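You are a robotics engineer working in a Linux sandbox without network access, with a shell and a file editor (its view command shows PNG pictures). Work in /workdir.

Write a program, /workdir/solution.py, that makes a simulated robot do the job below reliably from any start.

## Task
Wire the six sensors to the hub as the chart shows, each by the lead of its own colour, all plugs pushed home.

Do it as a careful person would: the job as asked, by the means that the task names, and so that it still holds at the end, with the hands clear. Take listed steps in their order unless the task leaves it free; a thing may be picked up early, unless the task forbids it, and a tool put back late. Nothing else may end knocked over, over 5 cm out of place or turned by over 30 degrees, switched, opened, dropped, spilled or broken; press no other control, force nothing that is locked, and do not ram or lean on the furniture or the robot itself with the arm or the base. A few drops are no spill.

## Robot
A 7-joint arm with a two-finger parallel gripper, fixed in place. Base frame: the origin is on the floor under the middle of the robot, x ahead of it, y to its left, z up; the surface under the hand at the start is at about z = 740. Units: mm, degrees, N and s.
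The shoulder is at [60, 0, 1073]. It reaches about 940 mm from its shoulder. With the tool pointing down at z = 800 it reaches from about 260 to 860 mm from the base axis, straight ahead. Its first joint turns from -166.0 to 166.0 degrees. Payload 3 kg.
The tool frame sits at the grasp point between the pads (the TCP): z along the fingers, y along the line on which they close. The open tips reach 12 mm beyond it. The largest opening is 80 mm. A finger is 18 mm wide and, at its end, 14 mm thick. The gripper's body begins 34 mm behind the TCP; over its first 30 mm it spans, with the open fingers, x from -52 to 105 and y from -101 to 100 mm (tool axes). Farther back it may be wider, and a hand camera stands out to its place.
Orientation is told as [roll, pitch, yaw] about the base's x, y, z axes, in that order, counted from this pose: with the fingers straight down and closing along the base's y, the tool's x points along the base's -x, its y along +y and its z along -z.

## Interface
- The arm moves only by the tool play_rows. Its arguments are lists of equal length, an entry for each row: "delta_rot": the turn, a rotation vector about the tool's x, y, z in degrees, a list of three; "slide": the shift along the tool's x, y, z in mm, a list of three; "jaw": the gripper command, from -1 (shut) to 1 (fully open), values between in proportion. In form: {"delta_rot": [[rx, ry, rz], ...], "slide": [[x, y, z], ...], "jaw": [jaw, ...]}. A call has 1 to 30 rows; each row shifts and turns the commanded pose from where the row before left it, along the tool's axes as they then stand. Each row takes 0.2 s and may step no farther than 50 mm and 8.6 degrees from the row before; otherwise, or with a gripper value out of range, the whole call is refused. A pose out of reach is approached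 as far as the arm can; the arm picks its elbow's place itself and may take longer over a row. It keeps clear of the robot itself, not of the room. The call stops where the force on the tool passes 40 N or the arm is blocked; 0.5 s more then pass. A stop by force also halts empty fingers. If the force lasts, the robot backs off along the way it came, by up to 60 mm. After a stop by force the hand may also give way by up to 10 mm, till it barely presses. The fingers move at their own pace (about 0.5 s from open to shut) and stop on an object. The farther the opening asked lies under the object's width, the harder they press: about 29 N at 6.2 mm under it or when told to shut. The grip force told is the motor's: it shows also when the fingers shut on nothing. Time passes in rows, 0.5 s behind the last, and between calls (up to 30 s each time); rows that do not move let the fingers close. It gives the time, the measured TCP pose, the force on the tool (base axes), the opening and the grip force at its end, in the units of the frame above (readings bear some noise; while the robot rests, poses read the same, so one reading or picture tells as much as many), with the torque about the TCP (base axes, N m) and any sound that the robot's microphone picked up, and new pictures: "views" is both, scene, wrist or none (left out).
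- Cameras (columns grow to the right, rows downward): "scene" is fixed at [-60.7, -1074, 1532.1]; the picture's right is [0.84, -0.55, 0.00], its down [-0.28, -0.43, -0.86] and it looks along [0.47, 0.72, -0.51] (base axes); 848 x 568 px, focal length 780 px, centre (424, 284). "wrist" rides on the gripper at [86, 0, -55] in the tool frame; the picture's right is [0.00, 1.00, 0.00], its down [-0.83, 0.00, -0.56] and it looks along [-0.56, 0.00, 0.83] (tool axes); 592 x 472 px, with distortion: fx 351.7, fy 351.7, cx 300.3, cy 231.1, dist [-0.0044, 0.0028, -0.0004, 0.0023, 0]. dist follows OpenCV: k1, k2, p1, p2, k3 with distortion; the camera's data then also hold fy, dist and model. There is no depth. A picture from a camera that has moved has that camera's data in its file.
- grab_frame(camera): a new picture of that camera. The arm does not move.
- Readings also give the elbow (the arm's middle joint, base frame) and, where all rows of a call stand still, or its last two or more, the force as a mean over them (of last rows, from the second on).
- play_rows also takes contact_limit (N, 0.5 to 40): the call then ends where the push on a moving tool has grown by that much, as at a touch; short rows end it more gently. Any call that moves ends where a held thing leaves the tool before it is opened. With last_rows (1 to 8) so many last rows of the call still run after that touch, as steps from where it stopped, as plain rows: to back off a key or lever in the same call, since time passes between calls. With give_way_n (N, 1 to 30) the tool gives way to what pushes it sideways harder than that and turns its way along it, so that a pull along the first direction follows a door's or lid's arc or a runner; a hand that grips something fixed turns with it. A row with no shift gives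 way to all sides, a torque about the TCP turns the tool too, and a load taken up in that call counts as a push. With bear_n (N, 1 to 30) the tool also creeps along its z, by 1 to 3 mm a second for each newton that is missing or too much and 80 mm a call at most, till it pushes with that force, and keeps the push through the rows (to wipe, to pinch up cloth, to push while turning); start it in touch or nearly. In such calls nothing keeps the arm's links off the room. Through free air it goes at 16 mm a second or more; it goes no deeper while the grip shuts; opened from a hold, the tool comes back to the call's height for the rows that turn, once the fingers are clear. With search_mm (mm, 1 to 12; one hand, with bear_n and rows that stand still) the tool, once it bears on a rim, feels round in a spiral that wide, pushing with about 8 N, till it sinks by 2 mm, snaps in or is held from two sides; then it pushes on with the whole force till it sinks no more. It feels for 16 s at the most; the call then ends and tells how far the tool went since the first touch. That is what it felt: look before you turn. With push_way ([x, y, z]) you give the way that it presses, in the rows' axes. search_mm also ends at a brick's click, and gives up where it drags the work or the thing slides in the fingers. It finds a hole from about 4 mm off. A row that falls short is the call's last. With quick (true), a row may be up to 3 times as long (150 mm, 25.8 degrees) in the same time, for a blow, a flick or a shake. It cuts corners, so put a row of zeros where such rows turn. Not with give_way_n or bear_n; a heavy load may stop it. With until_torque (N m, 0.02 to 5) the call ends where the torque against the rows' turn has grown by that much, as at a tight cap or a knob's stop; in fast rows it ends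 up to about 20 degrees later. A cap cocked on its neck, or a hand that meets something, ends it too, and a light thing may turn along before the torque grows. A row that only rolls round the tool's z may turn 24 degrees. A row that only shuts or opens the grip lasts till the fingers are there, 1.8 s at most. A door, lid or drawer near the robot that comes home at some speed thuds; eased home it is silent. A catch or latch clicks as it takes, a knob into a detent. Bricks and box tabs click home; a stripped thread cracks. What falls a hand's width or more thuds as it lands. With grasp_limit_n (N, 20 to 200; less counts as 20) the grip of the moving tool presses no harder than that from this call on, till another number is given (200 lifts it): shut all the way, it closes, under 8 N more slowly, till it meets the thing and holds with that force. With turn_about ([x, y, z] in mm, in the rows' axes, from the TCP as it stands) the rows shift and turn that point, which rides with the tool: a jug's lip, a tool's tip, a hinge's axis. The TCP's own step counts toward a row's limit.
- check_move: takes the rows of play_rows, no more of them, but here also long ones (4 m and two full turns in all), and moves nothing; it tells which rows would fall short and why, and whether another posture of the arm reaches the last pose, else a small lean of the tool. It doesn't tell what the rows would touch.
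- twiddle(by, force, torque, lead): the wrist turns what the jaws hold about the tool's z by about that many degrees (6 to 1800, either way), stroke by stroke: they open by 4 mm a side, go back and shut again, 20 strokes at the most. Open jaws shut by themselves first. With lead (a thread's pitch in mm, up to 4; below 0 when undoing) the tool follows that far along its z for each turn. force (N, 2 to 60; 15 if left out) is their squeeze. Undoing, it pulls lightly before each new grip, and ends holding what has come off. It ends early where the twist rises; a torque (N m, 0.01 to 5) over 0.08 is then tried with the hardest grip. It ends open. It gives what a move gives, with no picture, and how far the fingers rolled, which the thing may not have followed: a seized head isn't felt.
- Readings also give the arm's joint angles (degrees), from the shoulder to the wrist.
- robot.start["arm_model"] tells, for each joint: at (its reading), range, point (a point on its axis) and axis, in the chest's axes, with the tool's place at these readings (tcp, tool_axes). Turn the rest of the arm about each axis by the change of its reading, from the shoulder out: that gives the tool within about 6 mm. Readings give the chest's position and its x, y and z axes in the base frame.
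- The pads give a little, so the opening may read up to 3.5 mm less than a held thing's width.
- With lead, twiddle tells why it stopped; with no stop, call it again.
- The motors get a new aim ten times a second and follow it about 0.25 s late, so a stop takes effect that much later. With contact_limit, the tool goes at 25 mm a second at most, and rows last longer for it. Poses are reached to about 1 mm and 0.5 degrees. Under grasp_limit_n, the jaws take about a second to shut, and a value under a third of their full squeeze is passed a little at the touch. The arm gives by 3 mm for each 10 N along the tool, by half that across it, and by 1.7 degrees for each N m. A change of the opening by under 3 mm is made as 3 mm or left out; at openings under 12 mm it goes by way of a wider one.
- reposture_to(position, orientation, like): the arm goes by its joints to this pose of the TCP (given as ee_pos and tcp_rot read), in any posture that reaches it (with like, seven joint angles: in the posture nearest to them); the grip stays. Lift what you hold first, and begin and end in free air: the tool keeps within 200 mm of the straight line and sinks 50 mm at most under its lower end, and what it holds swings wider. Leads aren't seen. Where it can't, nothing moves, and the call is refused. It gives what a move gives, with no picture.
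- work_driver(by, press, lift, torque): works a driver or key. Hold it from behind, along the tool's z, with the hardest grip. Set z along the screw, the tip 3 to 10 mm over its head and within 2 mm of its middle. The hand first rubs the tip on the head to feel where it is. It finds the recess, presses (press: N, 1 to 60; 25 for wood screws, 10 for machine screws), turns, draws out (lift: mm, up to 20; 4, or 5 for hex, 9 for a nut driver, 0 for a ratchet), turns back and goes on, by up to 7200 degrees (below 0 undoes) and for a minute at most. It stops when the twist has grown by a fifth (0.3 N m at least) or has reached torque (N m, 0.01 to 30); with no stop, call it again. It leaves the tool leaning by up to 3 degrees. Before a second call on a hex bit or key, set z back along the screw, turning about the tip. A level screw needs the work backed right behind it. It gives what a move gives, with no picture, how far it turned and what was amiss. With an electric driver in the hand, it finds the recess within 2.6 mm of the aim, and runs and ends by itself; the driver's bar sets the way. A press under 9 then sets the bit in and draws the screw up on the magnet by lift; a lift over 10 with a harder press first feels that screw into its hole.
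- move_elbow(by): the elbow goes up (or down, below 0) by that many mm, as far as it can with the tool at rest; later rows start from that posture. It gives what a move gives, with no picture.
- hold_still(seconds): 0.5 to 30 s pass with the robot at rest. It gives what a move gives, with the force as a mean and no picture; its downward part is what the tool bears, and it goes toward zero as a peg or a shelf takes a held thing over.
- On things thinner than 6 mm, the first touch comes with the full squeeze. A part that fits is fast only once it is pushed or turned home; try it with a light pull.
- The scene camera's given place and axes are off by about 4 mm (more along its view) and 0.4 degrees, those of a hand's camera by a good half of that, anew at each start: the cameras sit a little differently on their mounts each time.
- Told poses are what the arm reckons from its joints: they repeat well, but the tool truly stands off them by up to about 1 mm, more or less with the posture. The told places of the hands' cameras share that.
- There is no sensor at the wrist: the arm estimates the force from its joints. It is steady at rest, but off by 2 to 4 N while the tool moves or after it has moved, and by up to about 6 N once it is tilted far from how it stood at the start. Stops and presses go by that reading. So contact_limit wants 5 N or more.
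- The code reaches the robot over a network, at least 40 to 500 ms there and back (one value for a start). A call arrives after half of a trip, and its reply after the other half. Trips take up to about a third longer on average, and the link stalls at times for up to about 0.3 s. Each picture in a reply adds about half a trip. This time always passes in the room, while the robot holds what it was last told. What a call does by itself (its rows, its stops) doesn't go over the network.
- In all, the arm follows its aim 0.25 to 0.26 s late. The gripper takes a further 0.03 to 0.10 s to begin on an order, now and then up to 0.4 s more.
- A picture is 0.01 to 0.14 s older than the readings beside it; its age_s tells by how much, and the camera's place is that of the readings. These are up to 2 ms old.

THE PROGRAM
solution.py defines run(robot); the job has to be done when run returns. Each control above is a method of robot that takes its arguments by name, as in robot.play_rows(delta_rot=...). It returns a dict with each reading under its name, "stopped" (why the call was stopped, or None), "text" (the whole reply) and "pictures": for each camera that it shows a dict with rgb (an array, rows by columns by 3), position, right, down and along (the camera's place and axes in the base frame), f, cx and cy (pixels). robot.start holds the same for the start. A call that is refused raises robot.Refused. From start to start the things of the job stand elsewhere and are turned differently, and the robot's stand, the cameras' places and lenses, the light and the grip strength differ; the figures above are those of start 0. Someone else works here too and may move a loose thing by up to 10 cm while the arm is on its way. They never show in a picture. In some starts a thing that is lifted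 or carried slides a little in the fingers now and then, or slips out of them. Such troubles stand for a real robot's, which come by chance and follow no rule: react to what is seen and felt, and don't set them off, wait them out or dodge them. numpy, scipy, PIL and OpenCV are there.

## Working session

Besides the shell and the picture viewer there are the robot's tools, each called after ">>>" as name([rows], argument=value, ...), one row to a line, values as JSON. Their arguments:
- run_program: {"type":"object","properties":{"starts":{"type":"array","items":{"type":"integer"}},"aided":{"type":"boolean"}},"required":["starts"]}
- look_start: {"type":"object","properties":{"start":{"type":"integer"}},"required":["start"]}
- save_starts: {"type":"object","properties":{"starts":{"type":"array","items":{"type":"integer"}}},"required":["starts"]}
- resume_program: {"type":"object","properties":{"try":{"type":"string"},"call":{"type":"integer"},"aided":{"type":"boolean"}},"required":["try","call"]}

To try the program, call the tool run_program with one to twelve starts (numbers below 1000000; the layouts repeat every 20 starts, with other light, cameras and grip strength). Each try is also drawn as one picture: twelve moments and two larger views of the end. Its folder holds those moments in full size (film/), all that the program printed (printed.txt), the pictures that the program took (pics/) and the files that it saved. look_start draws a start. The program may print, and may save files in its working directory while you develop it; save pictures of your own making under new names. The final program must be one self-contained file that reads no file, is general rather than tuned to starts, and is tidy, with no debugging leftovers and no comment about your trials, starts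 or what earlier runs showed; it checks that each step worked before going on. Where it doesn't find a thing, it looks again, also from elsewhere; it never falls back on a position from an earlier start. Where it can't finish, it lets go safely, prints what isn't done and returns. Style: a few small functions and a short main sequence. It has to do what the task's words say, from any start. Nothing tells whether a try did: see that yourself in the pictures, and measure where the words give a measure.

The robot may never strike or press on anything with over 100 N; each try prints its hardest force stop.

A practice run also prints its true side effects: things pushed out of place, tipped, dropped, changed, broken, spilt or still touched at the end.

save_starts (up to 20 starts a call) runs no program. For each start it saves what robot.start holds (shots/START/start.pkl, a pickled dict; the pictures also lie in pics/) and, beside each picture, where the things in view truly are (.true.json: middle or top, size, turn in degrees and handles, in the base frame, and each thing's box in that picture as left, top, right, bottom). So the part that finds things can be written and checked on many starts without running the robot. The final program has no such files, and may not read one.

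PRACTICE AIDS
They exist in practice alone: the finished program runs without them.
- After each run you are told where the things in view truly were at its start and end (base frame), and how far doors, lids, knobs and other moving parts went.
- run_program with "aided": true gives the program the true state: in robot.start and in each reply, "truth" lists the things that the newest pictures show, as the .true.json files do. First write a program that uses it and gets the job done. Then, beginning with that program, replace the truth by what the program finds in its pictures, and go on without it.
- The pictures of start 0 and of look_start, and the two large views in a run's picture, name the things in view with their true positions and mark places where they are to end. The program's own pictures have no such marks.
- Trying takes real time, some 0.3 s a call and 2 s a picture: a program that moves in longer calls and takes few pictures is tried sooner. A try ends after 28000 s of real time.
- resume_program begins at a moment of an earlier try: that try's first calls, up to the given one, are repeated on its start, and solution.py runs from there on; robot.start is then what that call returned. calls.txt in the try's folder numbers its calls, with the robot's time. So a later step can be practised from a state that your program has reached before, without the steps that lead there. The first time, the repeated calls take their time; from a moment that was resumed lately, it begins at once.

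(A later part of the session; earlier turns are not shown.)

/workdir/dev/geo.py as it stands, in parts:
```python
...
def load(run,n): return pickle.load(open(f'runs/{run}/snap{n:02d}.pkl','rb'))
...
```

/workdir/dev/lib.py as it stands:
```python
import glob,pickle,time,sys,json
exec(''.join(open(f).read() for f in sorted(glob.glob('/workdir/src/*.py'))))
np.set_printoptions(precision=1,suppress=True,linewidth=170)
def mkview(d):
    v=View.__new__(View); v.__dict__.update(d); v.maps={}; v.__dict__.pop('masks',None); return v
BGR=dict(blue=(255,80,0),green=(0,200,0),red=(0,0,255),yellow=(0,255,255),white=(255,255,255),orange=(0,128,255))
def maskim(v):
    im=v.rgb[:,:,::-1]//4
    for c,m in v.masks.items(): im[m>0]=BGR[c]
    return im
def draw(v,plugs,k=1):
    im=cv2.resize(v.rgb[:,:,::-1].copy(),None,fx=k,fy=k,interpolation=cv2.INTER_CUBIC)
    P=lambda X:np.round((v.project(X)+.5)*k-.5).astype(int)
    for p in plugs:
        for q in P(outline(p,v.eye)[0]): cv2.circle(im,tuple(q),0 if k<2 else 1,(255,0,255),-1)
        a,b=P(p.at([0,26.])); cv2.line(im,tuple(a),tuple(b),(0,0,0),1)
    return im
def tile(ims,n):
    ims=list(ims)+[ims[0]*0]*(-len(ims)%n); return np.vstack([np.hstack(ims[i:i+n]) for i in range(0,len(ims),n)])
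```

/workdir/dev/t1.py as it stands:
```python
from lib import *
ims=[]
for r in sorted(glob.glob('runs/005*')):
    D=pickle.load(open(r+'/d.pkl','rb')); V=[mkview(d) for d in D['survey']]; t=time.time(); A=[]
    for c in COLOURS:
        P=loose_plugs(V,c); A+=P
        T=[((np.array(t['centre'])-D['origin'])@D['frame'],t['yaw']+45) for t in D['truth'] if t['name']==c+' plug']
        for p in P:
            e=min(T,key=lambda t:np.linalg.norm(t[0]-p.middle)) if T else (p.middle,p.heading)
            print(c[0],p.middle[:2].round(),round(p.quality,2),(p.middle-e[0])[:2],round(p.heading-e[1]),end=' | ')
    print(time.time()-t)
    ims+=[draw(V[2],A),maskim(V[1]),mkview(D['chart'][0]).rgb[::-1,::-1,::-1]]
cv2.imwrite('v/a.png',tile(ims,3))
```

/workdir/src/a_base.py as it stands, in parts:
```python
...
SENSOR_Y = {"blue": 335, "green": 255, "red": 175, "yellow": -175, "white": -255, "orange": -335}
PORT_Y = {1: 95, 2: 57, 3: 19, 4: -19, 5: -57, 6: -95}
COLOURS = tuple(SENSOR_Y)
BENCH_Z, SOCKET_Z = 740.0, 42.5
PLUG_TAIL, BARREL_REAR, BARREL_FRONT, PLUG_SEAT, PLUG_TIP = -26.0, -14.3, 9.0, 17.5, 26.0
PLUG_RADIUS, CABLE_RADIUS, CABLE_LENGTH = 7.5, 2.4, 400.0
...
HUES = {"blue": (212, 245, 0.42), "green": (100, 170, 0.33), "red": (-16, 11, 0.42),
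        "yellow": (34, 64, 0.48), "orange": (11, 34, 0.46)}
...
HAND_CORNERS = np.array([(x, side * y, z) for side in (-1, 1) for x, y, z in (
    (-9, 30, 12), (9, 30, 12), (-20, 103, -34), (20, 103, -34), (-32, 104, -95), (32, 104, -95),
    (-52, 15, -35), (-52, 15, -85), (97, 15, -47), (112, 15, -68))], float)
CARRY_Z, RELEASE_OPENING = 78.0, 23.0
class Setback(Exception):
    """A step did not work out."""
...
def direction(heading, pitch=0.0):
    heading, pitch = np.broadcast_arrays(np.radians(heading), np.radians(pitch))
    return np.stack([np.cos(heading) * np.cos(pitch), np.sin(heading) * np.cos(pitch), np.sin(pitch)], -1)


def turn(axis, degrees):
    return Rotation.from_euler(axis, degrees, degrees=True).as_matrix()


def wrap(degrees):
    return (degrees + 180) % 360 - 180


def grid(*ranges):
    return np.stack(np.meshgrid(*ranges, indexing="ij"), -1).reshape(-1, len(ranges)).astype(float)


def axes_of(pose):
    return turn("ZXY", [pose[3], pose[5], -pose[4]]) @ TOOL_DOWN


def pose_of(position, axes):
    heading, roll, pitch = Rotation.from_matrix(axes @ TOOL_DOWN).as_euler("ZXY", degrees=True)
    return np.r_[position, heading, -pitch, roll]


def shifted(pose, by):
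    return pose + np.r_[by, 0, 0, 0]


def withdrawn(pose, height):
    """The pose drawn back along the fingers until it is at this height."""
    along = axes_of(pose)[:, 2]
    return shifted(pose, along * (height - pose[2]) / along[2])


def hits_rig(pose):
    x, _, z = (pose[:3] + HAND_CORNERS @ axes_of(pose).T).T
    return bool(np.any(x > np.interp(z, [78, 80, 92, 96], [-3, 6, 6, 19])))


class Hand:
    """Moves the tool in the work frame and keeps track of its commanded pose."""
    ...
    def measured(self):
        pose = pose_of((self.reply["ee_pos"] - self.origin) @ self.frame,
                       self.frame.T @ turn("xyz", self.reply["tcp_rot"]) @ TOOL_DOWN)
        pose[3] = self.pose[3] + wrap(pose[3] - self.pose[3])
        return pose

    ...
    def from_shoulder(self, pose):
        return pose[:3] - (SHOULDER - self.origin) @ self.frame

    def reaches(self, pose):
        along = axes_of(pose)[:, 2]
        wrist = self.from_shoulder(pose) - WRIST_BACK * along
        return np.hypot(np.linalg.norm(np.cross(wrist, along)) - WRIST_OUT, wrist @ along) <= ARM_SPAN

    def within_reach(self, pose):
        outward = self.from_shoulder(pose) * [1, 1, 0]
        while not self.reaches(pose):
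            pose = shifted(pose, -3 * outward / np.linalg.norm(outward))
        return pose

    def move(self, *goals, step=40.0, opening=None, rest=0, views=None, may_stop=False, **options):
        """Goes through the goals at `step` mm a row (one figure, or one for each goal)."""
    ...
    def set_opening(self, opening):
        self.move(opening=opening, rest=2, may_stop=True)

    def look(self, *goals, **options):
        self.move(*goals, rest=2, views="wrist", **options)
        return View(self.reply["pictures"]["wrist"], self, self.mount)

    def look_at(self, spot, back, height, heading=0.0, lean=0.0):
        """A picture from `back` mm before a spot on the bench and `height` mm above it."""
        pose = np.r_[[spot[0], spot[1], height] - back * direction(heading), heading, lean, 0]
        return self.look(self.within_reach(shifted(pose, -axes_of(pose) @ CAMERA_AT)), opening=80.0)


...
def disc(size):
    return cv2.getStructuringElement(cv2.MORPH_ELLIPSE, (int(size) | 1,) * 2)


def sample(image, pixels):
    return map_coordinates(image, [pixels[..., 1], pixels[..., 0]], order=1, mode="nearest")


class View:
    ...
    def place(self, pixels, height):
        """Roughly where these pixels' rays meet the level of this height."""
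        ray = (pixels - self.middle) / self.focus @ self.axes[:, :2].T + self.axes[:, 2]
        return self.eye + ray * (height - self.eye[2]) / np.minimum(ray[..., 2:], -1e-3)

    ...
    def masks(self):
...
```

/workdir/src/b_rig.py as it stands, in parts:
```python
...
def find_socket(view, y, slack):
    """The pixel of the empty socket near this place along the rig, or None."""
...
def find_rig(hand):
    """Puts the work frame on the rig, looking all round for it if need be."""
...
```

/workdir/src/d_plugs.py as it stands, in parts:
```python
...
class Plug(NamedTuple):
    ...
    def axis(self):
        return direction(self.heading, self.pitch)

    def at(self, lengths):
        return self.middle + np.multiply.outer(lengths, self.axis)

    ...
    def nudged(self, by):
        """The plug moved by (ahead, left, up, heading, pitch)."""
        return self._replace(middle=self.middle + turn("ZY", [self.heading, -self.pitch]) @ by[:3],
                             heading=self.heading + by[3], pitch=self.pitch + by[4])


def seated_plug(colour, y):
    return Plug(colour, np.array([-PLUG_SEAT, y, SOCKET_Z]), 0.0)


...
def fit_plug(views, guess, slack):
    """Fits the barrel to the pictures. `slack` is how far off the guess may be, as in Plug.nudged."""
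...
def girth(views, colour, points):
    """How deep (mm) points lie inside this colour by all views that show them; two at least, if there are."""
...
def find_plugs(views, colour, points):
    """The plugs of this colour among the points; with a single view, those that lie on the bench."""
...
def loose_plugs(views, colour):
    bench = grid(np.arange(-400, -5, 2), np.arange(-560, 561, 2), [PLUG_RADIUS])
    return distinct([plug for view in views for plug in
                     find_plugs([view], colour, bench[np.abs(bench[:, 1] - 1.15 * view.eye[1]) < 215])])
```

View /workdir/v/a.png

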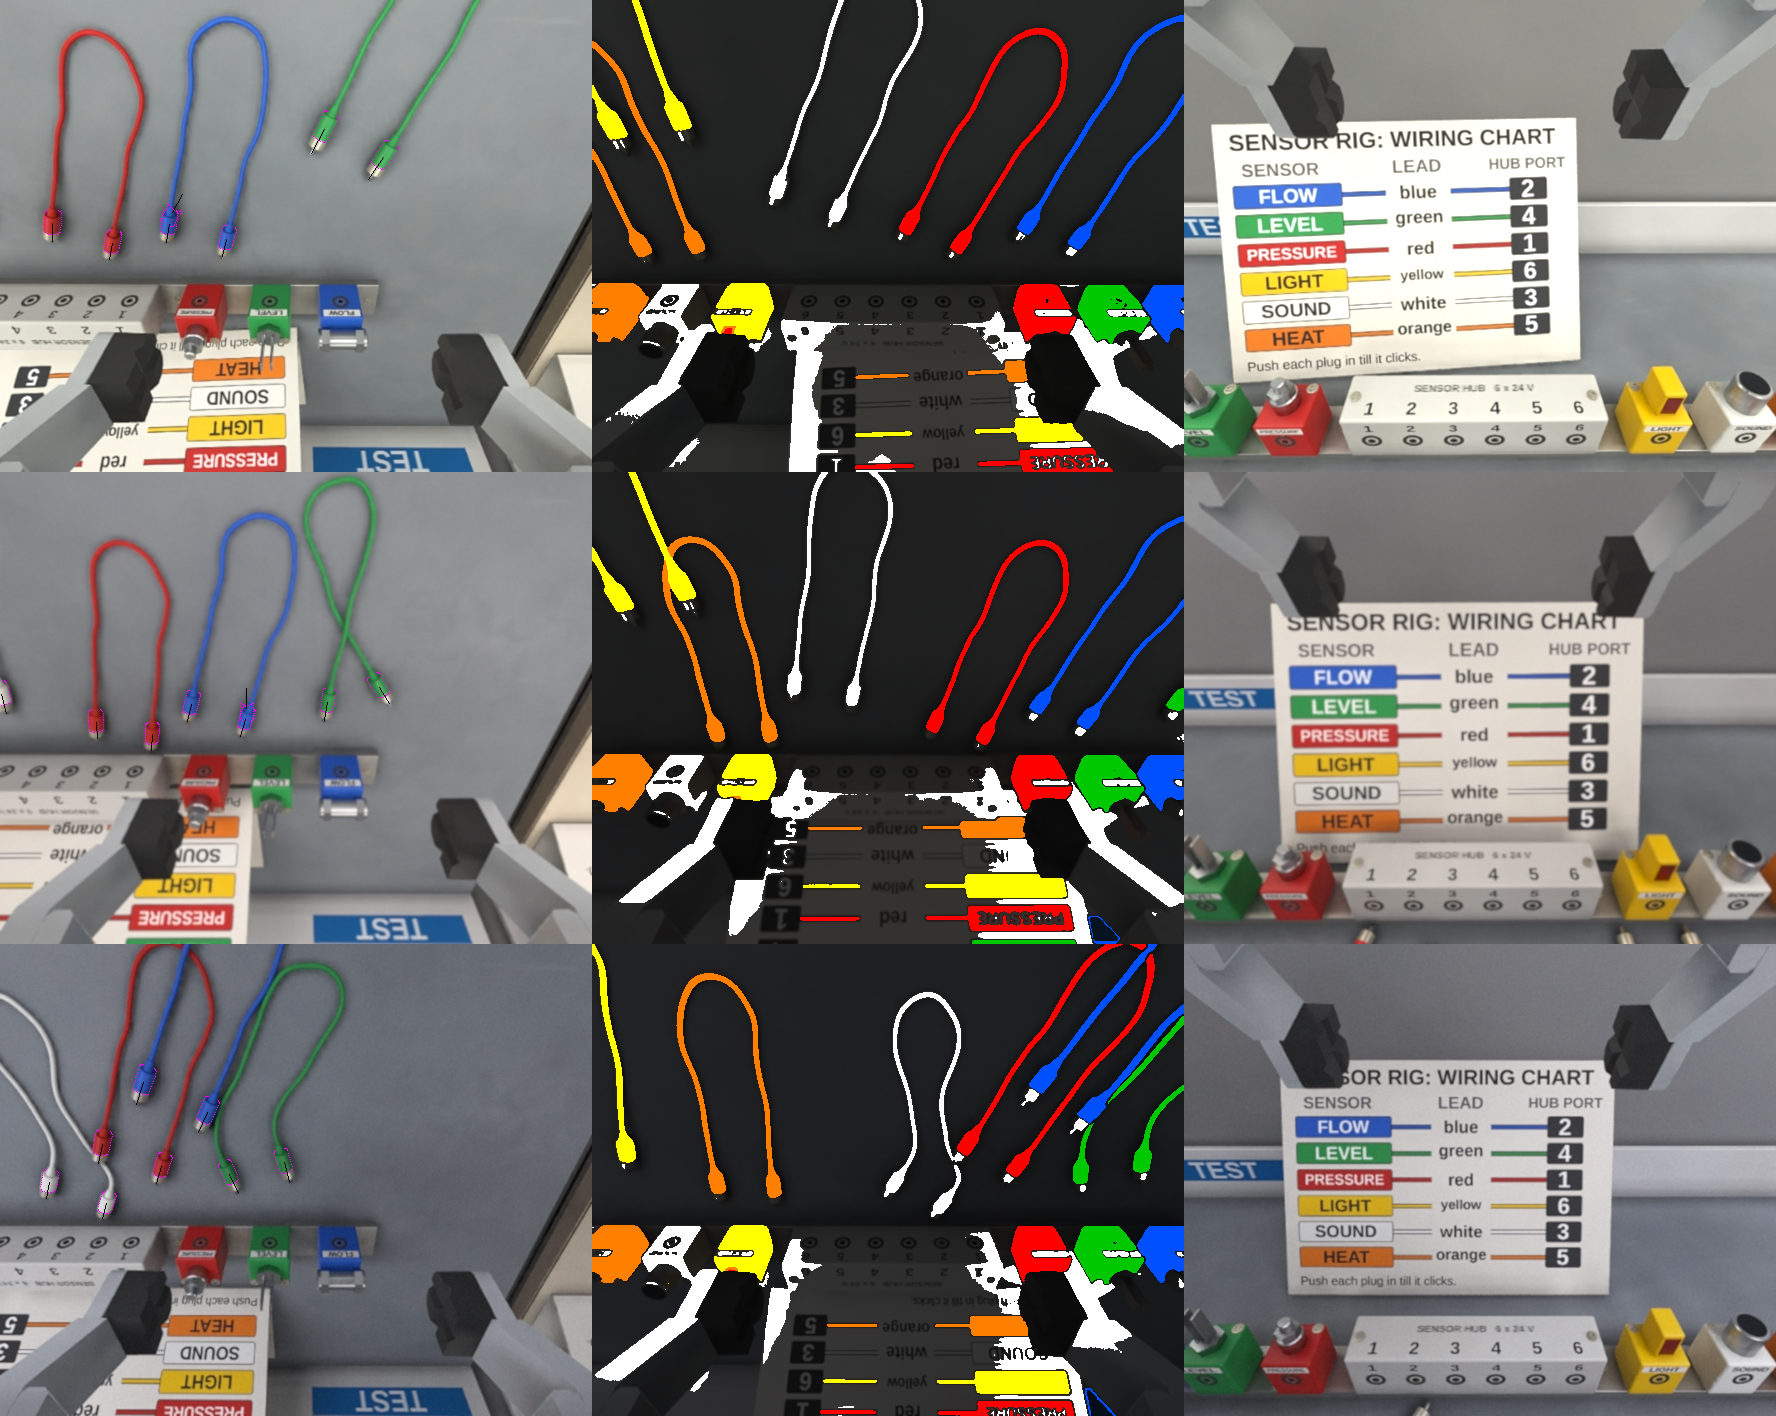

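```bash
cd /workdir; cat > dev/ed.py <<'EOF'
import glob
def rep(a,b):
    hits=[f for f in glob.glob('/workdir/src/*.py') if a in open(f).read()]
    assert len(hits)==1 and open(hits[0]).read().count(a)==1,(hits,a)
    s=open(hits[0]).read(); open(hits[0],'w').write(s.replace(a,b))
EOF
cd dev; python3 - <<'EOF'
from ed import rep
rep("-26.0, -14.3, 9.0, 17.5, 26.0","-26.0, -15.6, 7.7, 17.0, 26.0")
rep("np.linspace(-13, 7, 8)","np.linspace(-14, 6, 8)")
rep("np.arange(-11, 7)","np.arange(-12, 6)")
rep("""        return {colour: mask.astype(np.uint8) for colour, mask in masks.items()}
""","""        for colour in HUES:
            contrast = self.contrast(colour) * masks[colour]
            masks[colour] = contrast > 0.42 * cv2.dilate(contrast, disc(7))
        return {colour: mask.astype(np.uint8) for colour, mask in masks.items()}
""")
rep("""        if all(np.linalg.norm(plug.middle - other.middle) > 14 for other in kept):""",
"""        if all(other.distance(plug.middle) > 10 for other in kept):""")
rep("""    def carried(self""","""    def distance(self, points, first=PLUG_TAIL, last=PLUG_SEAT):
        \"\"\"From the points to a stretch of the plug's axis.\"\"\"
        return np.linalg.norm(points - self.at(np.clip((points - self.middle) @ self.axis, first, last)), axis=-1)

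    def carried(self""")
EOF
cd ..; cat > src/c_chart.py <<'EOF'
def number_boxes(grey):
    """The outlines of the chart's six dark boxes, which stand evenly in a column; or None."""
    dark = np.uint8(cv2.GaussianBlur(grey, (0, 0), 0.8) < 0.55 * cv2.dilate(cv2.blur(grey, (5, 5)), disc(41)))
    outlines, _ = cv2.findContours(cv2.morphologyEx(dark, cv2.MORPH_CLOSE, np.ones((1, 7))),
                                   cv2.RETR_LIST, cv2.CHAIN_APPROX_NONE)
    boxes = []
    for outline in outlines:
        middle, sides, _ = cv2.minAreaRect(outline)
        area = -cv2.contourArea(outline, oriented=True)
        if 250 < area < 4000 and area > 0.65 * np.prod(sides) and 1.3 < max(sides) / min(sides) < 2.6:
            boxes.append((middle[1], middle[0], cv2.convexHull(outline)))
    for column in combinations(sorted(boxes, key=lambda box: box[:2])[:16], 6):
        steps = np.diff([box[:2] for box in column], axis=0)
        if np.abs(np.diff(steps, axis=0)).max() < 0.15 * steps[:, 0].min():
            return [box[2] for box in column]
    return None


def glyph(ink):
    """A figure brought to a standard place, size and strength."""
    moments = cv2.moments(ink)
    mass = moments["m00"] + 1e-9
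    size = np.sqrt(moments["mu02"] / mass) / 7
    to_ink = [[size, 0, moments["m10"] / mass - 12 * size], [0, size, moments["m01"] / mass - 16 * size]]
    shape = cv2.warpAffine(ink, np.array(to_ink), (25, 33), flags=cv2.INTER_LINEAR | cv2.WARP_INVERSE_MAP)
    shape = cv2.GaussianBlur(shape, (0, 0), 1).ravel() - shape.mean()
    return shape / (np.linalg.norm(shape) + 1e-9)


def drawn_digit(port):
    ink = np.zeros((70, 50), np.float32)
    cv2.polylines(ink, [np.int32(np.reshape(DIGIT_STROKES[port], (-1, 2)) * 2.5 + 10)], False, 1, 9)
    return glyph(cv2.GaussianBlur(ink, (0, 0), 2))


def chart_in(view):
    """The hub port for each colour, if the whole chart can be read in this picture; or None."""
    grey = cv2.cvtColor(view.rgb, cv2.COLOR_RGB2GRAY)
    boxes = number_boxes(grey)
    if boxes is None:
        return None
    shapes = [cv2.moments(box) for box in boxes]
    middles = np.array([(shape["m10"] / shape["m00"], shape["m01"] / shape["m00"]) for shape in shapes])
    figures, colours = [], []
    for shape, middle, down in zip(shapes, middles, -np.gradient(middles, axis=0)):
        slope = (shape["mu11"] - shape["mu02"] * down[0] / down[1]) / shape["mu20"]
        right = -np.array([1, slope]) * np.sqrt(12 * shape["mu20"] / shape["m00"]) / BOX_WIDTH
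        rows, columns = np.mgrid[-30:31, -30:31] / 100
        patch = sample(np.float32(grey), middle + rows[..., None] * down + columns[..., None] * right)
        figures.append(glyph(np.maximum(patch - (0.65 * patch.min() + 0.35 * patch.max()), 0)))
        line = middle + rows[..., None] * down + (columns[..., None] - 1.2) * right
        shares = {colour: sample(view.masks[colour], line).mean() for colour in HUES}
        colours.append(max(shares, key=shares.get) if max(shares.values()) > 0.03 else "white")
    likeness = np.array(figures) @ np.array([drawn_digit(port) for port in PORT_Y]).T
    rows, ports = linear_sum_assignment(likeness, maximize=True)
    if len(set(colours)) < 6 or likeness[rows, ports].min() < 0.7:
        return None
    return {colour: int(port) + 1 for colour, port in zip(colours, ports)}


def read_chart(hand):
    for y, back, height in ((-70, 120, 300), (-150, 90, 270), (30, 120, 320), (0, 170, 380), (-220, 130, 330)):
        if chart := chart_in(hand.look_at((0, y), back, height, lean=26)):
            return chart
    raise Setback("the chart could not be read")


EOF
cd dev; python3 - <<'EOF'
from ed import rep
rep("# For each colour: its hues","""# The chart: the width of a number's box in row spacings, and each digit as one pen stroke (x, y, x, y, ...).
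BOX_WIDTH = 1.34
DIGIT_STROKES = {
    1: (1, 4, 7, 0, 7, 20, 1, 20, 12, 20),
    2: (1, 4, 3, 1, 6, 0, 10, 1, 11, 5, 10, 9, 3, 15, 1, 20, 12, 20),
    3: (1, 3, 4, 0, 8, 0, 11, 3, 10, 8, 5, 10, 10, 11, 12, 15, 10, 19, 6, 20, 2, 19, 0, 16),
    4: (10, 20, 10, 0, 8, 0, 0, 13, 0, 15, 13, 15),
    5: (11, 0, 2, 0, 1, 10, 6, 7, 10, 9, 12, 13, 10, 18, 6, 20, 2, 19, 1, 17),
    6: (11, 2, 7, 0, 3, 2, 1, 8, 1, 15, 3, 19, 7, 20, 11, 18, 12, 13, 10, 9, 6, 8, 1, 12)}

# For each colour: its hues""")
EOF
cd ..; cat > dev/t2.py <<'EOF'
from lib import *
import lib
o=lib.linear_sum_assignment
def f(l,**k): s=np.sort(l,1); print((s[:,-1]*100).round(),(s[:,-2]*100).round()); return o(l,**k)
lib.linear_sum_assignment=f
for r in sorted(glob.glob('runs/005*')):
    D=pickle.load(open(r+'/d.pkl','rb')); print(chart_in(mkview(D['chart'][0])))
EOF
python3 dev/t2.py; python3 dev/t1.py
```

```text
None
None
None
b [-60. 206.] 1.0 [-1.4 -0.2] -2 | b [-80. 145.] 1.0 [-1.6 -0.2] 0 | g [-185.  310.] 1.0 [-1.4 -0.7] -1 | g [-158.  368.] 1.0 [-1.1 -0.8] -2 | r [-54.  75.] 1.0 [-1.8 -0.4] 0 | r [-80.  16.] 1.0 [-1.6 -0.4] 0 | y [-194. -195.] 1.0 [-0.6 -0.7] 0 | y [-186. -259.] 1.0 [-1.  -0.9] -1 | w [-124. -118.] 1.0 [-0.9 -0.5] -5 | w [-97. -60.] 0.98 [-0.8 -1.4] 0 | o [ -54. -225.] 1.0 [0. 0.] 0 | o [ -49. -288.] 1.0 [0. 0.] 0 | 2.091613531112671
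b [-70. 164.] 1.0 [-1.6  1.1] -2 | b [-48. 224.] 1.0 [-1.   0.3] 0 | g [-93. 375.] 1.0 [-0.9  0.1] -179 | g [-73. 318.] 1.0 [-1.3  0.9] -179 | r [-26. 109.] 1.0 [-0.8  0.4] 2 | r [-44.  48.] 1.0 [-1.5  0.2] 1 | y [-199. -196.] 1.0 [-0.3 -0.5] -1 | y [-188. -259.] 1.0 [-0.9  0.1] 0 | w [ -96. -109.] 1.0 [-0.5 -0.2] 0 | w [-82. -46.] 1.0 [-0.4  0.2] 0 | o [ -30. -148.] 1.0 [0. 0.] 0 | o [ -29. -213.] 1.0 [0. 0.] 0 | 2.0059401988983154
b [-176.  140.] 1.0 [-0.4  0. ] -1 | b [-145.  196.] 1.0 [-0.5  0.9] 0 | g [-71. 211.] 1.0 [-1.   0.4] 2 | g [-86. 272.] 1.0 [-1.2  0.4] -1 | r [-81. 136.] 1.0 [-0.9  0.8] -1 | r [-108.   78.] 1.0 [-1.5  0.8] -1 | y [-117. -349.] 1.0 [-0.5  0.8] 0 | y [-100. -288.] 1.0 [-1.   1.1] 1 | w [-28.  58.] 0.99 [-0.3  0.5] 1 | w [-59.   2.] 0.98 [0.  0.9] 1 | o [ -52. -136.] 1.0 [0. 0.] 0 | o [ -57. -200.] 1.0 [0. 0.] 0 | 2.4857492446899414
```

```bash
cd /workdir; cat >> src/d_plugs.py <<'EOF'
def trace_cable(plug, points):
    """Follows the cable from the plug's tail through the points of its colour, 5 mm a step."""
    path, way, misses = [plug.at(PLUG_TAIL)], -plug.axis, 0
    while len(path) < 26 and misses < 4:
        ahead = path[-1] + 5 * way
        near = points[np.linalg.norm((points - ahead) * [1, 1, 0.6], axis=1) < 5]
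        misses = 0 if len(near) else misses + 1
        pull = near.mean(0) - ahead if len(near) else np.zeros(3)
        path.append(np.maximum(ahead + pull - way * (pull @ way), [-np.inf, -np.inf, CABLE_RADIUS]))
        way = way + (path[-1] - path[-2]) / 5
        way /= np.linalg.norm(way)
    return np.array(path[:len(path) - misses])


class Site(NamedTuple):
    """A plug, its cable's course, and points of the other cables and plugs around it."""
    plug: Plug
    cable: np.ndarray
    other_cables: np.ndarray
    other_plugs: np.ndarray


def site_in(views, guess, centre, seated):
    span = np.arange(-110, 111, 2.0)
    space = grid(centre[0] + span, centre[1] + span, np.arange(2.4, 56, 2.5))
    space = space[space[:, 0] < -4]
    matter = {colour: space[girth(views, colour, space) > 0.7] for colour in COLOURS}
    plugs = [plug for colour in COLOURS for plug in find_plugs(views, colour, matter[colour])]
    plugs.sort(key=lambda plug: (plug.colour != guess.colour, guess.distance(plug.middle)))
    if not plugs or plugs[0].colour != guess.colour or guess.distance(plugs[0].middle) > 55:
        raise Setback(f"the {guess.colour} plug is not where it was seen")
    plug, cable = plugs[0], trace_cable(plugs[0], matter[guess.colour])
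    own, squash = matter[plug.colour], np.array([1, 1, 0.45])
    off_cable = cKDTree(cable * squash).query(own * squash)[0] > 6
    off_plug = cKDTree(plug.at(np.arange(-22, 22, 2)) * squash).query(own * squash)[0] > 11
    matter[plug.colour] = own[off_cable & off_plug]
    for shiny in plugs:
        matter["white"] = matter["white"][shiny.distance(matter["white"], BARREL_FRONT, 20) > 11]
    others = [other.at(np.arange(-14, 20, 4)) for other in plugs[1:] + seated]
    return Site(plug, cable, np.vstack(list(matter.values())), np.reshape(others, (-1, 3)))


def inspect(hand, guess, seated):
    """Looks at a plug from three sides."""
    centre = np.minimum(guess.at(-30), [-60, np.inf, 0])
    stands = ((110, 190, -55, 0), (150, 135, 0, 16), (110, 190, 55, 0))
    return site_in([hand.look_at(centre, *stand) for stand in stands], guess, centre, seated)


EOF
cat > src/e_plan.py <<'EOF'
# ---------------------------------------------------------------- choosing a grip

class Grip(NamedTuple):
    """The fingers come down at `landing`, slide over to the pose and shut there."""
    cost: float
    pose: np.ndarray
    opening: float
    for_plugging: bool
    landing: np.ndarray = np.zeros(3)

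    @property
    def way_in(self):
        above = withdrawn(self.pose, self.pose[2] + self.landing[2])
        landing = shifted(above, self.landing * [1, 1, 0])
        return [withdrawn(landing, max(CARRY_Z, landing[2] + 25)), landing, above]


def fingertip_drop(lean):
    """How far the fingers' lowest corner lies under the grasp point."""
    return 12 * np.cos(np.radians(lean)) + 9 * abs(np.sin(np.radians(lean)))


def grip_pose(point, heading, lean, depth=4.0):
    """The pose that has a point `depth` mm past the pads' middle, or as near to that as the bench allows."""
    pose = np.r_[point, heading, lean, 0]
    return withdrawn(pose, max(point[2] + depth * np.cos(np.radians(lean)), fingertip_drop(lean) + 0.5))


def possible_grips(site):
    """Grips on the barrel for plugging in, and dearer ones anywhere that serve to lay the plug elsewhere."""
    plug = site.plug
    for length, skew, lean, opening, aside, depth in product(
            (-4, -7, -1), (0, 10, -10, 20, -20), (19, 24), (28, 22), (0, 3, -3), (4, 7.5)):
        if (opening > 25 or not aside) and (depth < 5 or plug.middle[2] > 9):
            point = plug.at(length) + aside * direction(plug.heading + 90)
            cost = abs(length + 4) / 4 + (skew / 10) ** 2 + (lean - 19) / 4 + (28 - opening + abs(aside) + depth - 4) / 8
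            yield Grip(cost, grip_pose(point, plug.heading + skew, lean + plug.pitch, depth),
                       opening + 0.33 * abs(skew), True)
    holds = [(plug.at(length), plug.heading, 25, abs(length + 4) / 10) for length in (-4, -17, 9)]
    for index in range(3, len(site.cable) - 1, 2):
        x, y, _ = site.cable[index - 1] - site.cable[index + 1]
        holds.append((site.cable[index], np.degrees(np.arctan2(y, x)), 16, 1 + index / 4))
    for (point, heading, opening, cost), skew, flip, lean in product(holds, (0, 25, -25, 45, -45), (0, 180), (6, 20)):
        yield Grip(12 + cost + abs(skew) / 12 + flip / 90 + lean / 14,
                   grip_pose(point, wrap(heading + skew + flip), lean), opening + 0.4 * abs(skew), False)


def in_tool(pose, points):
    x, y, z = ((points - pose[:3]) @ axes_of(pose)).T
    return x, np.abs(y), z


def at_fingers(pose, opening, points, radius):
    """Which of these round things lie under or between the fingers."""
    x, y, z = in_tool(pose, points)
    return (np.abs(x) < 9 + radius) & (z < 9 + radius) & (y < opening / 2 + 14 + radius + 0.4 * np.clip(-z - 5, 0, 30))


def under_hand(pose, points, radius):
    """Which of these round things the gripper's body or its camera would press on."""
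    x, y, z = in_tool(pose, points)
    body = (np.abs(x) < 20 + radius) & (y < 102 + radius) & (z < radius - 34)
    return body | ((np.abs(x - 93) < 18 + radius) & (y < 14 + radius) & (z < radius - 47))


def hindrance(hand, site, grip):
    """What stands in the way of a grip, as a cost."""
    hover, landing, above = grip.way_in
    if abs(grip.pose[3]) > 125 or any(hits_rig(pose) or not hand.reaches(pose) for pose in (grip.pose, landing, hover)):
        return np.inf
    if (grip.pose[:3] + HAND_CORNERS @ axes_of(grip.pose).T)[HAND_CORNERS[:, 2] < 0, 2].min() < 10:
        return np.inf
    sweep = [*np.linspace(landing, above, 3), grip.pose]
    if any(under_hand(pose, site.other_plugs, PLUG_RADIUS + 1).any() for pose in sweep):
        return np.inf
    on_plug = [at_fingers(pose, grip.opening, site.other_plugs, PLUG_RADIUS).any() for pose in sweep]
    met = [at_fingers(pose, grip.opening, site.other_cables, 2) for pose in sweep]
    caught = np.sum(met[0] | (met[3] & ~met[2]))
    on_own = at_fingers(landing, grip.opening, site.cable, 3) & (in_tool(landing, site.cable)[1] > grip.opening / 2 - 3)
    pushed = np.sum(np.any(met, 0)) + np.sum(under_hand(grip.pose, site.other_cables, 0)) / 3
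    return 60 * (on_plug[0] or on_plug[3]) + 20 * any(on_plug) + 4 * np.sqrt(caught) + 8 * on_own.any() + np.sqrt(pushed) / 5


def best_grip(hand, site, shuffle):
    """The cheapest grip; `shuffle` varies the choice so that one that failed is not tried for ever."""
    landings = [(ahead, 0, 1.5) for ahead in (0, 8, -8, 16, -16, 26, -26, 38, -38)]
    landings += [(*(reach * direction(way))[:2], 18) for reach in (16, 32, 48) for way in range(0, 360, 45)]
    chance = np.random.default_rng(shuffle)
    grips = [grip._replace(cost=grip.cost + (chance.uniform(0, 2) + 3 * grip.for_plugging) * shuffle)
             for grip in possible_grips(site)]
    best = Grip(np.inf, None, 0, False)
    for grip in sorted(grips, key=lambda grip: grip.cost):
        if grip.cost >= best.cost or hits_rig(grip.pose) or not hand.reaches(grip.pose):
            continue
        for landing in landings:
            cost = grip.cost + np.hypot(*landing[:2]) / 10
            if cost < best.cost:
                option = grip._replace(landing=turn("z", grip.pose[3]) @ landing)
                best = min(best, option._replace(cost=cost + hindrance(hand, site, option)), key=lambda grip: grip.cost)
    if best.pose is None:
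        raise Setback(f"the {site.plug.colour} plug cannot be reached")
    return best


# ---------------------------------------------------------------- choosing the order

def cable_between(one, other):
    """About where a lead's cable runs over the bench between its two plugs."""
    t = np.linspace(0, 1, 60)[:, None]
    curves = [(1 - t) ** 3 * one.at(PLUG_TAIL) + 3 * (1 - t) ** 2 * t * one.at(PLUG_TAIL - bulge)
              + 3 * (1 - t) * t ** 2 * other.at(PLUG_TAIL - bulge) + t ** 3 * other.at(PLUG_TAIL)
              for bulge in range(20, 300, 10)]
    return min(curves, key=lambda curve: abs(np.linalg.norm(np.diff(curve, axis=0), axis=1).sum() - CABLE_LENGTH))


def crowding(plug, points):
    """From 0 to 1: how near the points come, seen from above, to where the fingers take this plug."""
    ahead, aside, _ = np.abs((points - plug.at(-4)) @ turn("z", plug.heading)).T
    gap = np.hypot(np.maximum(ahead - 8, 0), np.maximum(aside - 16, 0)).min(initial=100)
    return np.exp(-(gap / 20) ** 2)


def next_job(hand, jobs, seated):
    """Of the (plug, socket) jobs, the one to begin with so that cables least often come to lie over loose plugs."""
    homes = [seated_plug(plug.colour, y) for plug, y in jobs]
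    picks = [grip_pose(plug.at(-4), plug.heading, 19) for plug, _ in jobs]
    pushes = [aim(hand, plug, pick, y) for (plug, y), pick in zip(jobs, picks)]
    leads = {colour: frozenset(i for i, (plug, _) in enumerate(jobs) if plug.colour == colour) for colour in COLOURS}

    @lru_cache(None)
    def bother(job, colour, done):
        plug = jobs[job][0]
        ends = [homes[i] if i in done else jobs[i][0] for i in leads[colour] - {job}]
        ends += [end for end in seated if end.colour == colour]
        plugged = np.reshape([homes[i].at(np.arange(-14, 20, 8)) for i in done], (-1, 3))
        cost = 4 * under_hand(picks[job], plugged, 12).any() + 30 * under_hand(pushes[job], plugged, 10).any()
        if colour == plug.colour:
            return cost + sum(max(0, np.linalg.norm(end.middle - homes[job].middle) - 230) / 50 for end in ends)
        return cost + (3 * crowding(plug, cable_between(*ends)) if len(ends) == 2 else 0)

    @lru_cache(None)
    def cheapest(done):
        return min(((sum(bother(job, colour, done & leads[colour]) for colour in COLOURS)
                     + cheapest(done | {job})[0], job) for job in range(len(jobs)) if job not in done), default=(0, None))

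    return jobs[cheapest(frozenset())[1]]


def free_spot(hand, plug, scene):
    """The plug as it should lie to be easily taken: near by, facing the rig, clear of other leads."""
    others = np.vstack([points for colour, points in scene.items() if colour != plug.colour])
    others = others[np.abs(others[:, 1] - plug.middle[1]) < 220]
    options = [Plug(plug.colour, np.array([x, plug.middle[1] + y, PLUG_RADIUS]), 0.0)
               for x, y in grid(np.arange(-200, -69, 10), np.arange(-150, 151, 10))]
    options = [spot for spot in options if hand.reaches(grip_pose(spot.at(25), 0, 12))] or options
    return min(options, key=lambda spot: 150 * crowding(spot, others) + np.linalg.norm(spot.middle - plug.middle))


EOF
cat > src/f_act.py <<'EOF'
# ---------------------------------------------------------------- handling

def take(hand, plug, grip):
    """Takes hold, lifts, and tells where the plug should then be."""
    hover, landing, above = grip.way_in
    view = hand.look(withdrawn(hover, hover[2] + 25), hover, opening=grip.opening)
    again, filled = fit_plug([view], plug, [4, 4, 0.3, 8, 1])
    if filled < 0.3 or np.linalg.norm(again.middle - plug.middle) > 5:
        raise Setback(f"the {plug.colour} plug has moved")
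    on_bench = grip.pose[2] < fingertip_drop(grip.pose[4]) + 1.5
    goals = [withdrawn(landing, landing[2] + 4), landing, above, withdrawn(grip.pose, grip.pose[2] + 1.5),
             shifted(grip.pose, [0, 0, -2.0 * on_bench])]
    hand.move(*goals, step=[5, 2, 4, 3, 1], contact_limit=9, may_stop=True)
    reached = hand.measured()
    if np.linalg.norm((reached - grip.pose)[:3]) > 5.5:
        raise Setback(f"the fingers met something beside the {plug.colour} plug")
    closing = np.r_[grip.pose[:2], reached[2] + 0.4 * on_bench, grip.pose[3:]]
    hand.move(closing)
    hand.set_opening(0.0)
    if not (12 < hand.width < 16 if grip.for_plugging else hand.width > 1.5):
        hand.set_opening(grip.opening)
        raise Setback(f"the {plug.colour} plug was not caught squarely")
    start = hand.measured()
    hand.move(above, landing, hover, step=[5, 8, 15])
    return plug.carried(start, hand.measured())


def lay_down(hand, plug, scene):
    """Lays the held plug at a free spot, drawing it back a little so that it lies straight."""
    spot, now = free_spot(hand, plug, scene), hand.measured()
    heading = np.clip(now[3] - wrap(plug.heading), -110, 110)
    position = spot.middle + turn("z", heading - now[3]) @ (now[:3] - plug.middle)
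    pose = np.r_[position[:2], fingertip_drop(now[4]) + 5, heading, min(now[4], 24), 0]
    while hits_rig(shifted(pose, [20, 0, 0])):
        pose[0] -= 5
    ahead, pose = hand.within_reach(shifted(pose, [15, 0, 2])), hand.within_reach(pose)
    hand.move(withdrawn(hand.pose, max(CARRY_Z, now[2])), withdrawn(ahead, CARRY_Z), step=20)
    hand.move(ahead, pose, step=5, contact_limit=8, may_stop=True)
    let_go(hand)


def let_go(hand):
    hand.set_opening(max(hand.opening, RELEASE_OPENING))
    hand.move(withdrawn(hand.pose, max(CARRY_Z + 25, hand.pose[2])), step=15, may_stop=True)


def aim(hand, plug, pose, y):
    """The pose that seats a plug held at `pose`, rolled about the plug as far as the arm's reach demands."""
    x, aside, z = plug.axis @ axes_of(pose)
    level = axes_of([0, 0, 0, -np.degrees(np.arcsin(aside)), np.degrees(np.arctan2(z, -x)), 0])
    seat = (plug.at(PLUG_SEAT) - pose[:3]) @ axes_of(pose)
    outward = np.sign(hand.from_shoulder(np.array([0, y, 0]))[1])
    for roll in range(0, 33, 2):
        axes = turn("x", outward * roll) @ level
        home = pose_of([0, y, SOCKET_Z] - axes @ seat, axes)
        if hand.reaches(shifted(home, [4, 0, 0])):
            break
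    return home


def plug_in_fingers(hand, view, expected):
    """Where the held plug sits now; it may have slid or swung between the pads."""
    if not 12 < hand.width < 16:
        raise Setback(f"the {expected.colour} plug has slipped")
    best = expected._replace(quality=0)
    for ahead, up, pitch in product((0, -7, 7), (0, 4), (0, -15, 15)):
        plug, filled = fit_plug([view], expected.nudged(np.array([ahead, 0, up, 0, pitch])), [3, 1.5, 2, 1.5, 12])
        if filled > 0.3 and plug.quality > best.quality + 0.04:
            best = plug
        if best.quality > 0.8:
            break
    return best


def plug_in(hand, plug, y):
    """Carries the held plug to its socket and pushes it in till it clicks."""
    held_at = hand.measured()
    ready = shifted(aim(hand, plug, held_at, y), [-30, 0, 0])
    hand.move(withdrawn(hand.pose, CARRY_Z + 5), shifted(ready, [-10, 0, CARRY_Z + 5 - ready[2]]), step=25)
    for aside, up in ((0, 0), (0, 0), (1.5, 1), (-1.5, 1), (0, -2)):
        view = hand.look(ready, step=12)
        plug = plug_in_fingers(hand, view, plug.carried(held_at, hand.measured()))
        held_at = hand.measured()
        home = shifted(aim(hand, plug, held_at, y), [0, aside, up])
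        if not 12 < home[4] < 36 or home[0] > -17 or abs(home[2] - SOCKET_Z) > 12:
            raise Setback(f"the {plug.colour} plug sits askew in the fingers")
        hand.move(shifted(home, [-14, 0, 0]), step=6, rest=1)
        home = shifted(home, np.clip((hand.pose - hand.measured())[:3], -1.5, 1.5))
        hand.sounds = ""
        hand.move(shifted(home, [8, 0, 0]), step=2, rest=2, contact_limit=32, may_stop=True)
        hand.move(np.r_[hand.measured()[0] - 0.3, home[1:]], step=4, may_stop=True)
        if hand.sounds.rfind("snap") > hand.sounds.rfind("pop") and hand.measured()[0] > home[0] - 4.5:
            return
        ready = shifted(home, [-30, 0, 0])
        hand.move(shifted(home, [-16, 0, 0]), step=3, may_stop=True)
    raise Setback(f"the {plug.colour} plug did not click home")


def recover(hand, colour, scene):
    """After a setback: lays down whatever is still held and lifts the hand clear."""
    if hand.opening == 0 and hand.width > 1.5:
        now = hand.measured()
        try:
            return lay_down(hand, Plug(colour, now[:3] + 8 * direction(now[3]), now[3]), scene)
        except Setback as setback:
            print(f"While laying down the {colour} plug: {setback}.")
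    let_go(hand)


# ---------------------------------------------------------------- the job

def survey(hand, wiring, seated, variant):
    """Looks the bench over. Strikes empty sockets from `seated`; gives the jobs and where each lead lies."""
    back, height, aside = ((290, 330, 0), (230, 300, 70), (370, 340, -70))[variant % 3]
    stands = np.array([-280, 0, 280]) * (1 if hand.pose[1] < 0 else -1) + aside
    views = [hand.look_at((0, y), back, height) for y in stands]
    jobs, scene = [], {}
    for y in list(seated):
        if find_socket(min(views, key=lambda view: abs(view.eye[1] - y)), y, 3) is not None:
            del seated[y]
    for colour in COLOURS:
        points = np.vstack([view.place(np.argwhere(view.masks[colour])[::7, ::-1], 5) for view in views])
        scene[colour] = points[points[:, 0] < -10]
        sockets = [y for y in wiring if wiring[y] == colour and y not in seated]
        plugs = loose_plugs(views, colour)[:len(sockets)] if sockets else []
        rows, columns = linear_sum_assignment(np.subtract.outer([plug.at(-150)[1] for plug in plugs], sockets) ** 2)
        jobs += [(plugs[row], sockets[column]) for row, column in zip(rows, columns)]
    return jobs, scene


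def do_job(hand, guess, y, seated, scene, setbacks):
    site = inspect(hand, guess, list(seated.values()))
    grip = best_grip(hand, site, setbacks)
    plug = take(hand, site.plug, grip)
    if grip.for_plugging:
        plug_in(hand, plug, y)
        seated[y] = seated_plug(plug.colour, y)
        let_go(hand)
    else:
        lay_down(hand, plug, scene)


def check_seats(hand, seated):
    """Looks closely at every socket and strikes those from `seated` whose plug is not home."""
    places = sorted(seated, reverse=bool(hand.pose[1] > 0))
    for pair in zip(places[::2], places[1::2]):
        view = hand.look_at((0, np.mean(pair)), 90, 175)
        for y in pair:
            plug, filled = fit_plug([view], seated[y], [8, 1.5, 0.3, 3, 1])
            proud = seated[y].middle[0] - plug.middle[0]
            print("seat", y, plug.colour, round(proud, 1), round(plug.quality, 2), round(filled, 2))  # DEBUG
            if find_socket(view, y, 3) is not None:
                del seated[y]


def wire_up(hand, wiring, seated):
    setbacks, blanks = Counter(), 0
    for _ in range(30):
        if len(seated) == len(wiring):
            check_seats(hand, seated)
        if len(seated) == len(wiring) or blanks > 3:
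            return
        jobs, scene = survey(hand, wiring, seated, blanks)
        if not jobs:
            blanks += 1
            continue
        plug, y = next_job(hand, jobs, list(seated.values()))
        try:
            do_job(hand, plug, y, seated, scene, setbacks[y])
            setbacks[y] = 0
        except Setback as setback:
            print(f"Trying again: {setback}.")
            setbacks[y] += 1
            recover(hand, plug.colour, scene)


def run(robot):
    hand, wiring, seated = Hand(robot), {}, {}
    try:
        find_rig(hand)
        for colour, port in read_chart(hand).items():
            wiring[SENSOR_Y[colour]] = wiring[PORT_Y[port]] = colour
        wire_up(hand, wiring, seated)
    except (Setback, robot.Refused) as setback:
        print(f"Giving up: {setback}.")
    let_go(hand)
    hand.move(hand.within_reach(withdrawn(hand.pose, 250)), may_stop=True)
    print(f"{len(seated)} of 12 plugs are home.")
EOF
cd dev; python3 - <<'EOF'
from ed import rep
rep("-cv2.contourArea(outline, oriented=True)","cv2.contourArea(outline)")
EOF
cd ..; python3 dev/t2.py; cat > dev/t3.py <<'EOF'
from lib import *
ims=[]
for r in sorted(glob.glob('runs/005*')):
    D=pickle.load(open(r+'/d.pkl','rb')); grey=cv2.cvtColor(D['chart'][0]['rgb'],cv2.COLOR_RGB2GRAY)
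    dark = np.uint8(cv2.GaussianBlur(grey, (0, 0), 0.8) < 0.55 * cv2.dilate(cv2.blur(grey, (5, 5)), disc(41)))
    ims.append(cv2.morphologyEx(dark, cv2.MORPH_CLOSE, np.ones((1, 7)))[100:380,:400]*255); print(number_boxes(grey) is None)
cv2.imwrite('v/a.png',np.hstack(ims))
EOF
python3 dev/t3.py
```

```text
None
None
None
True
True
True
```

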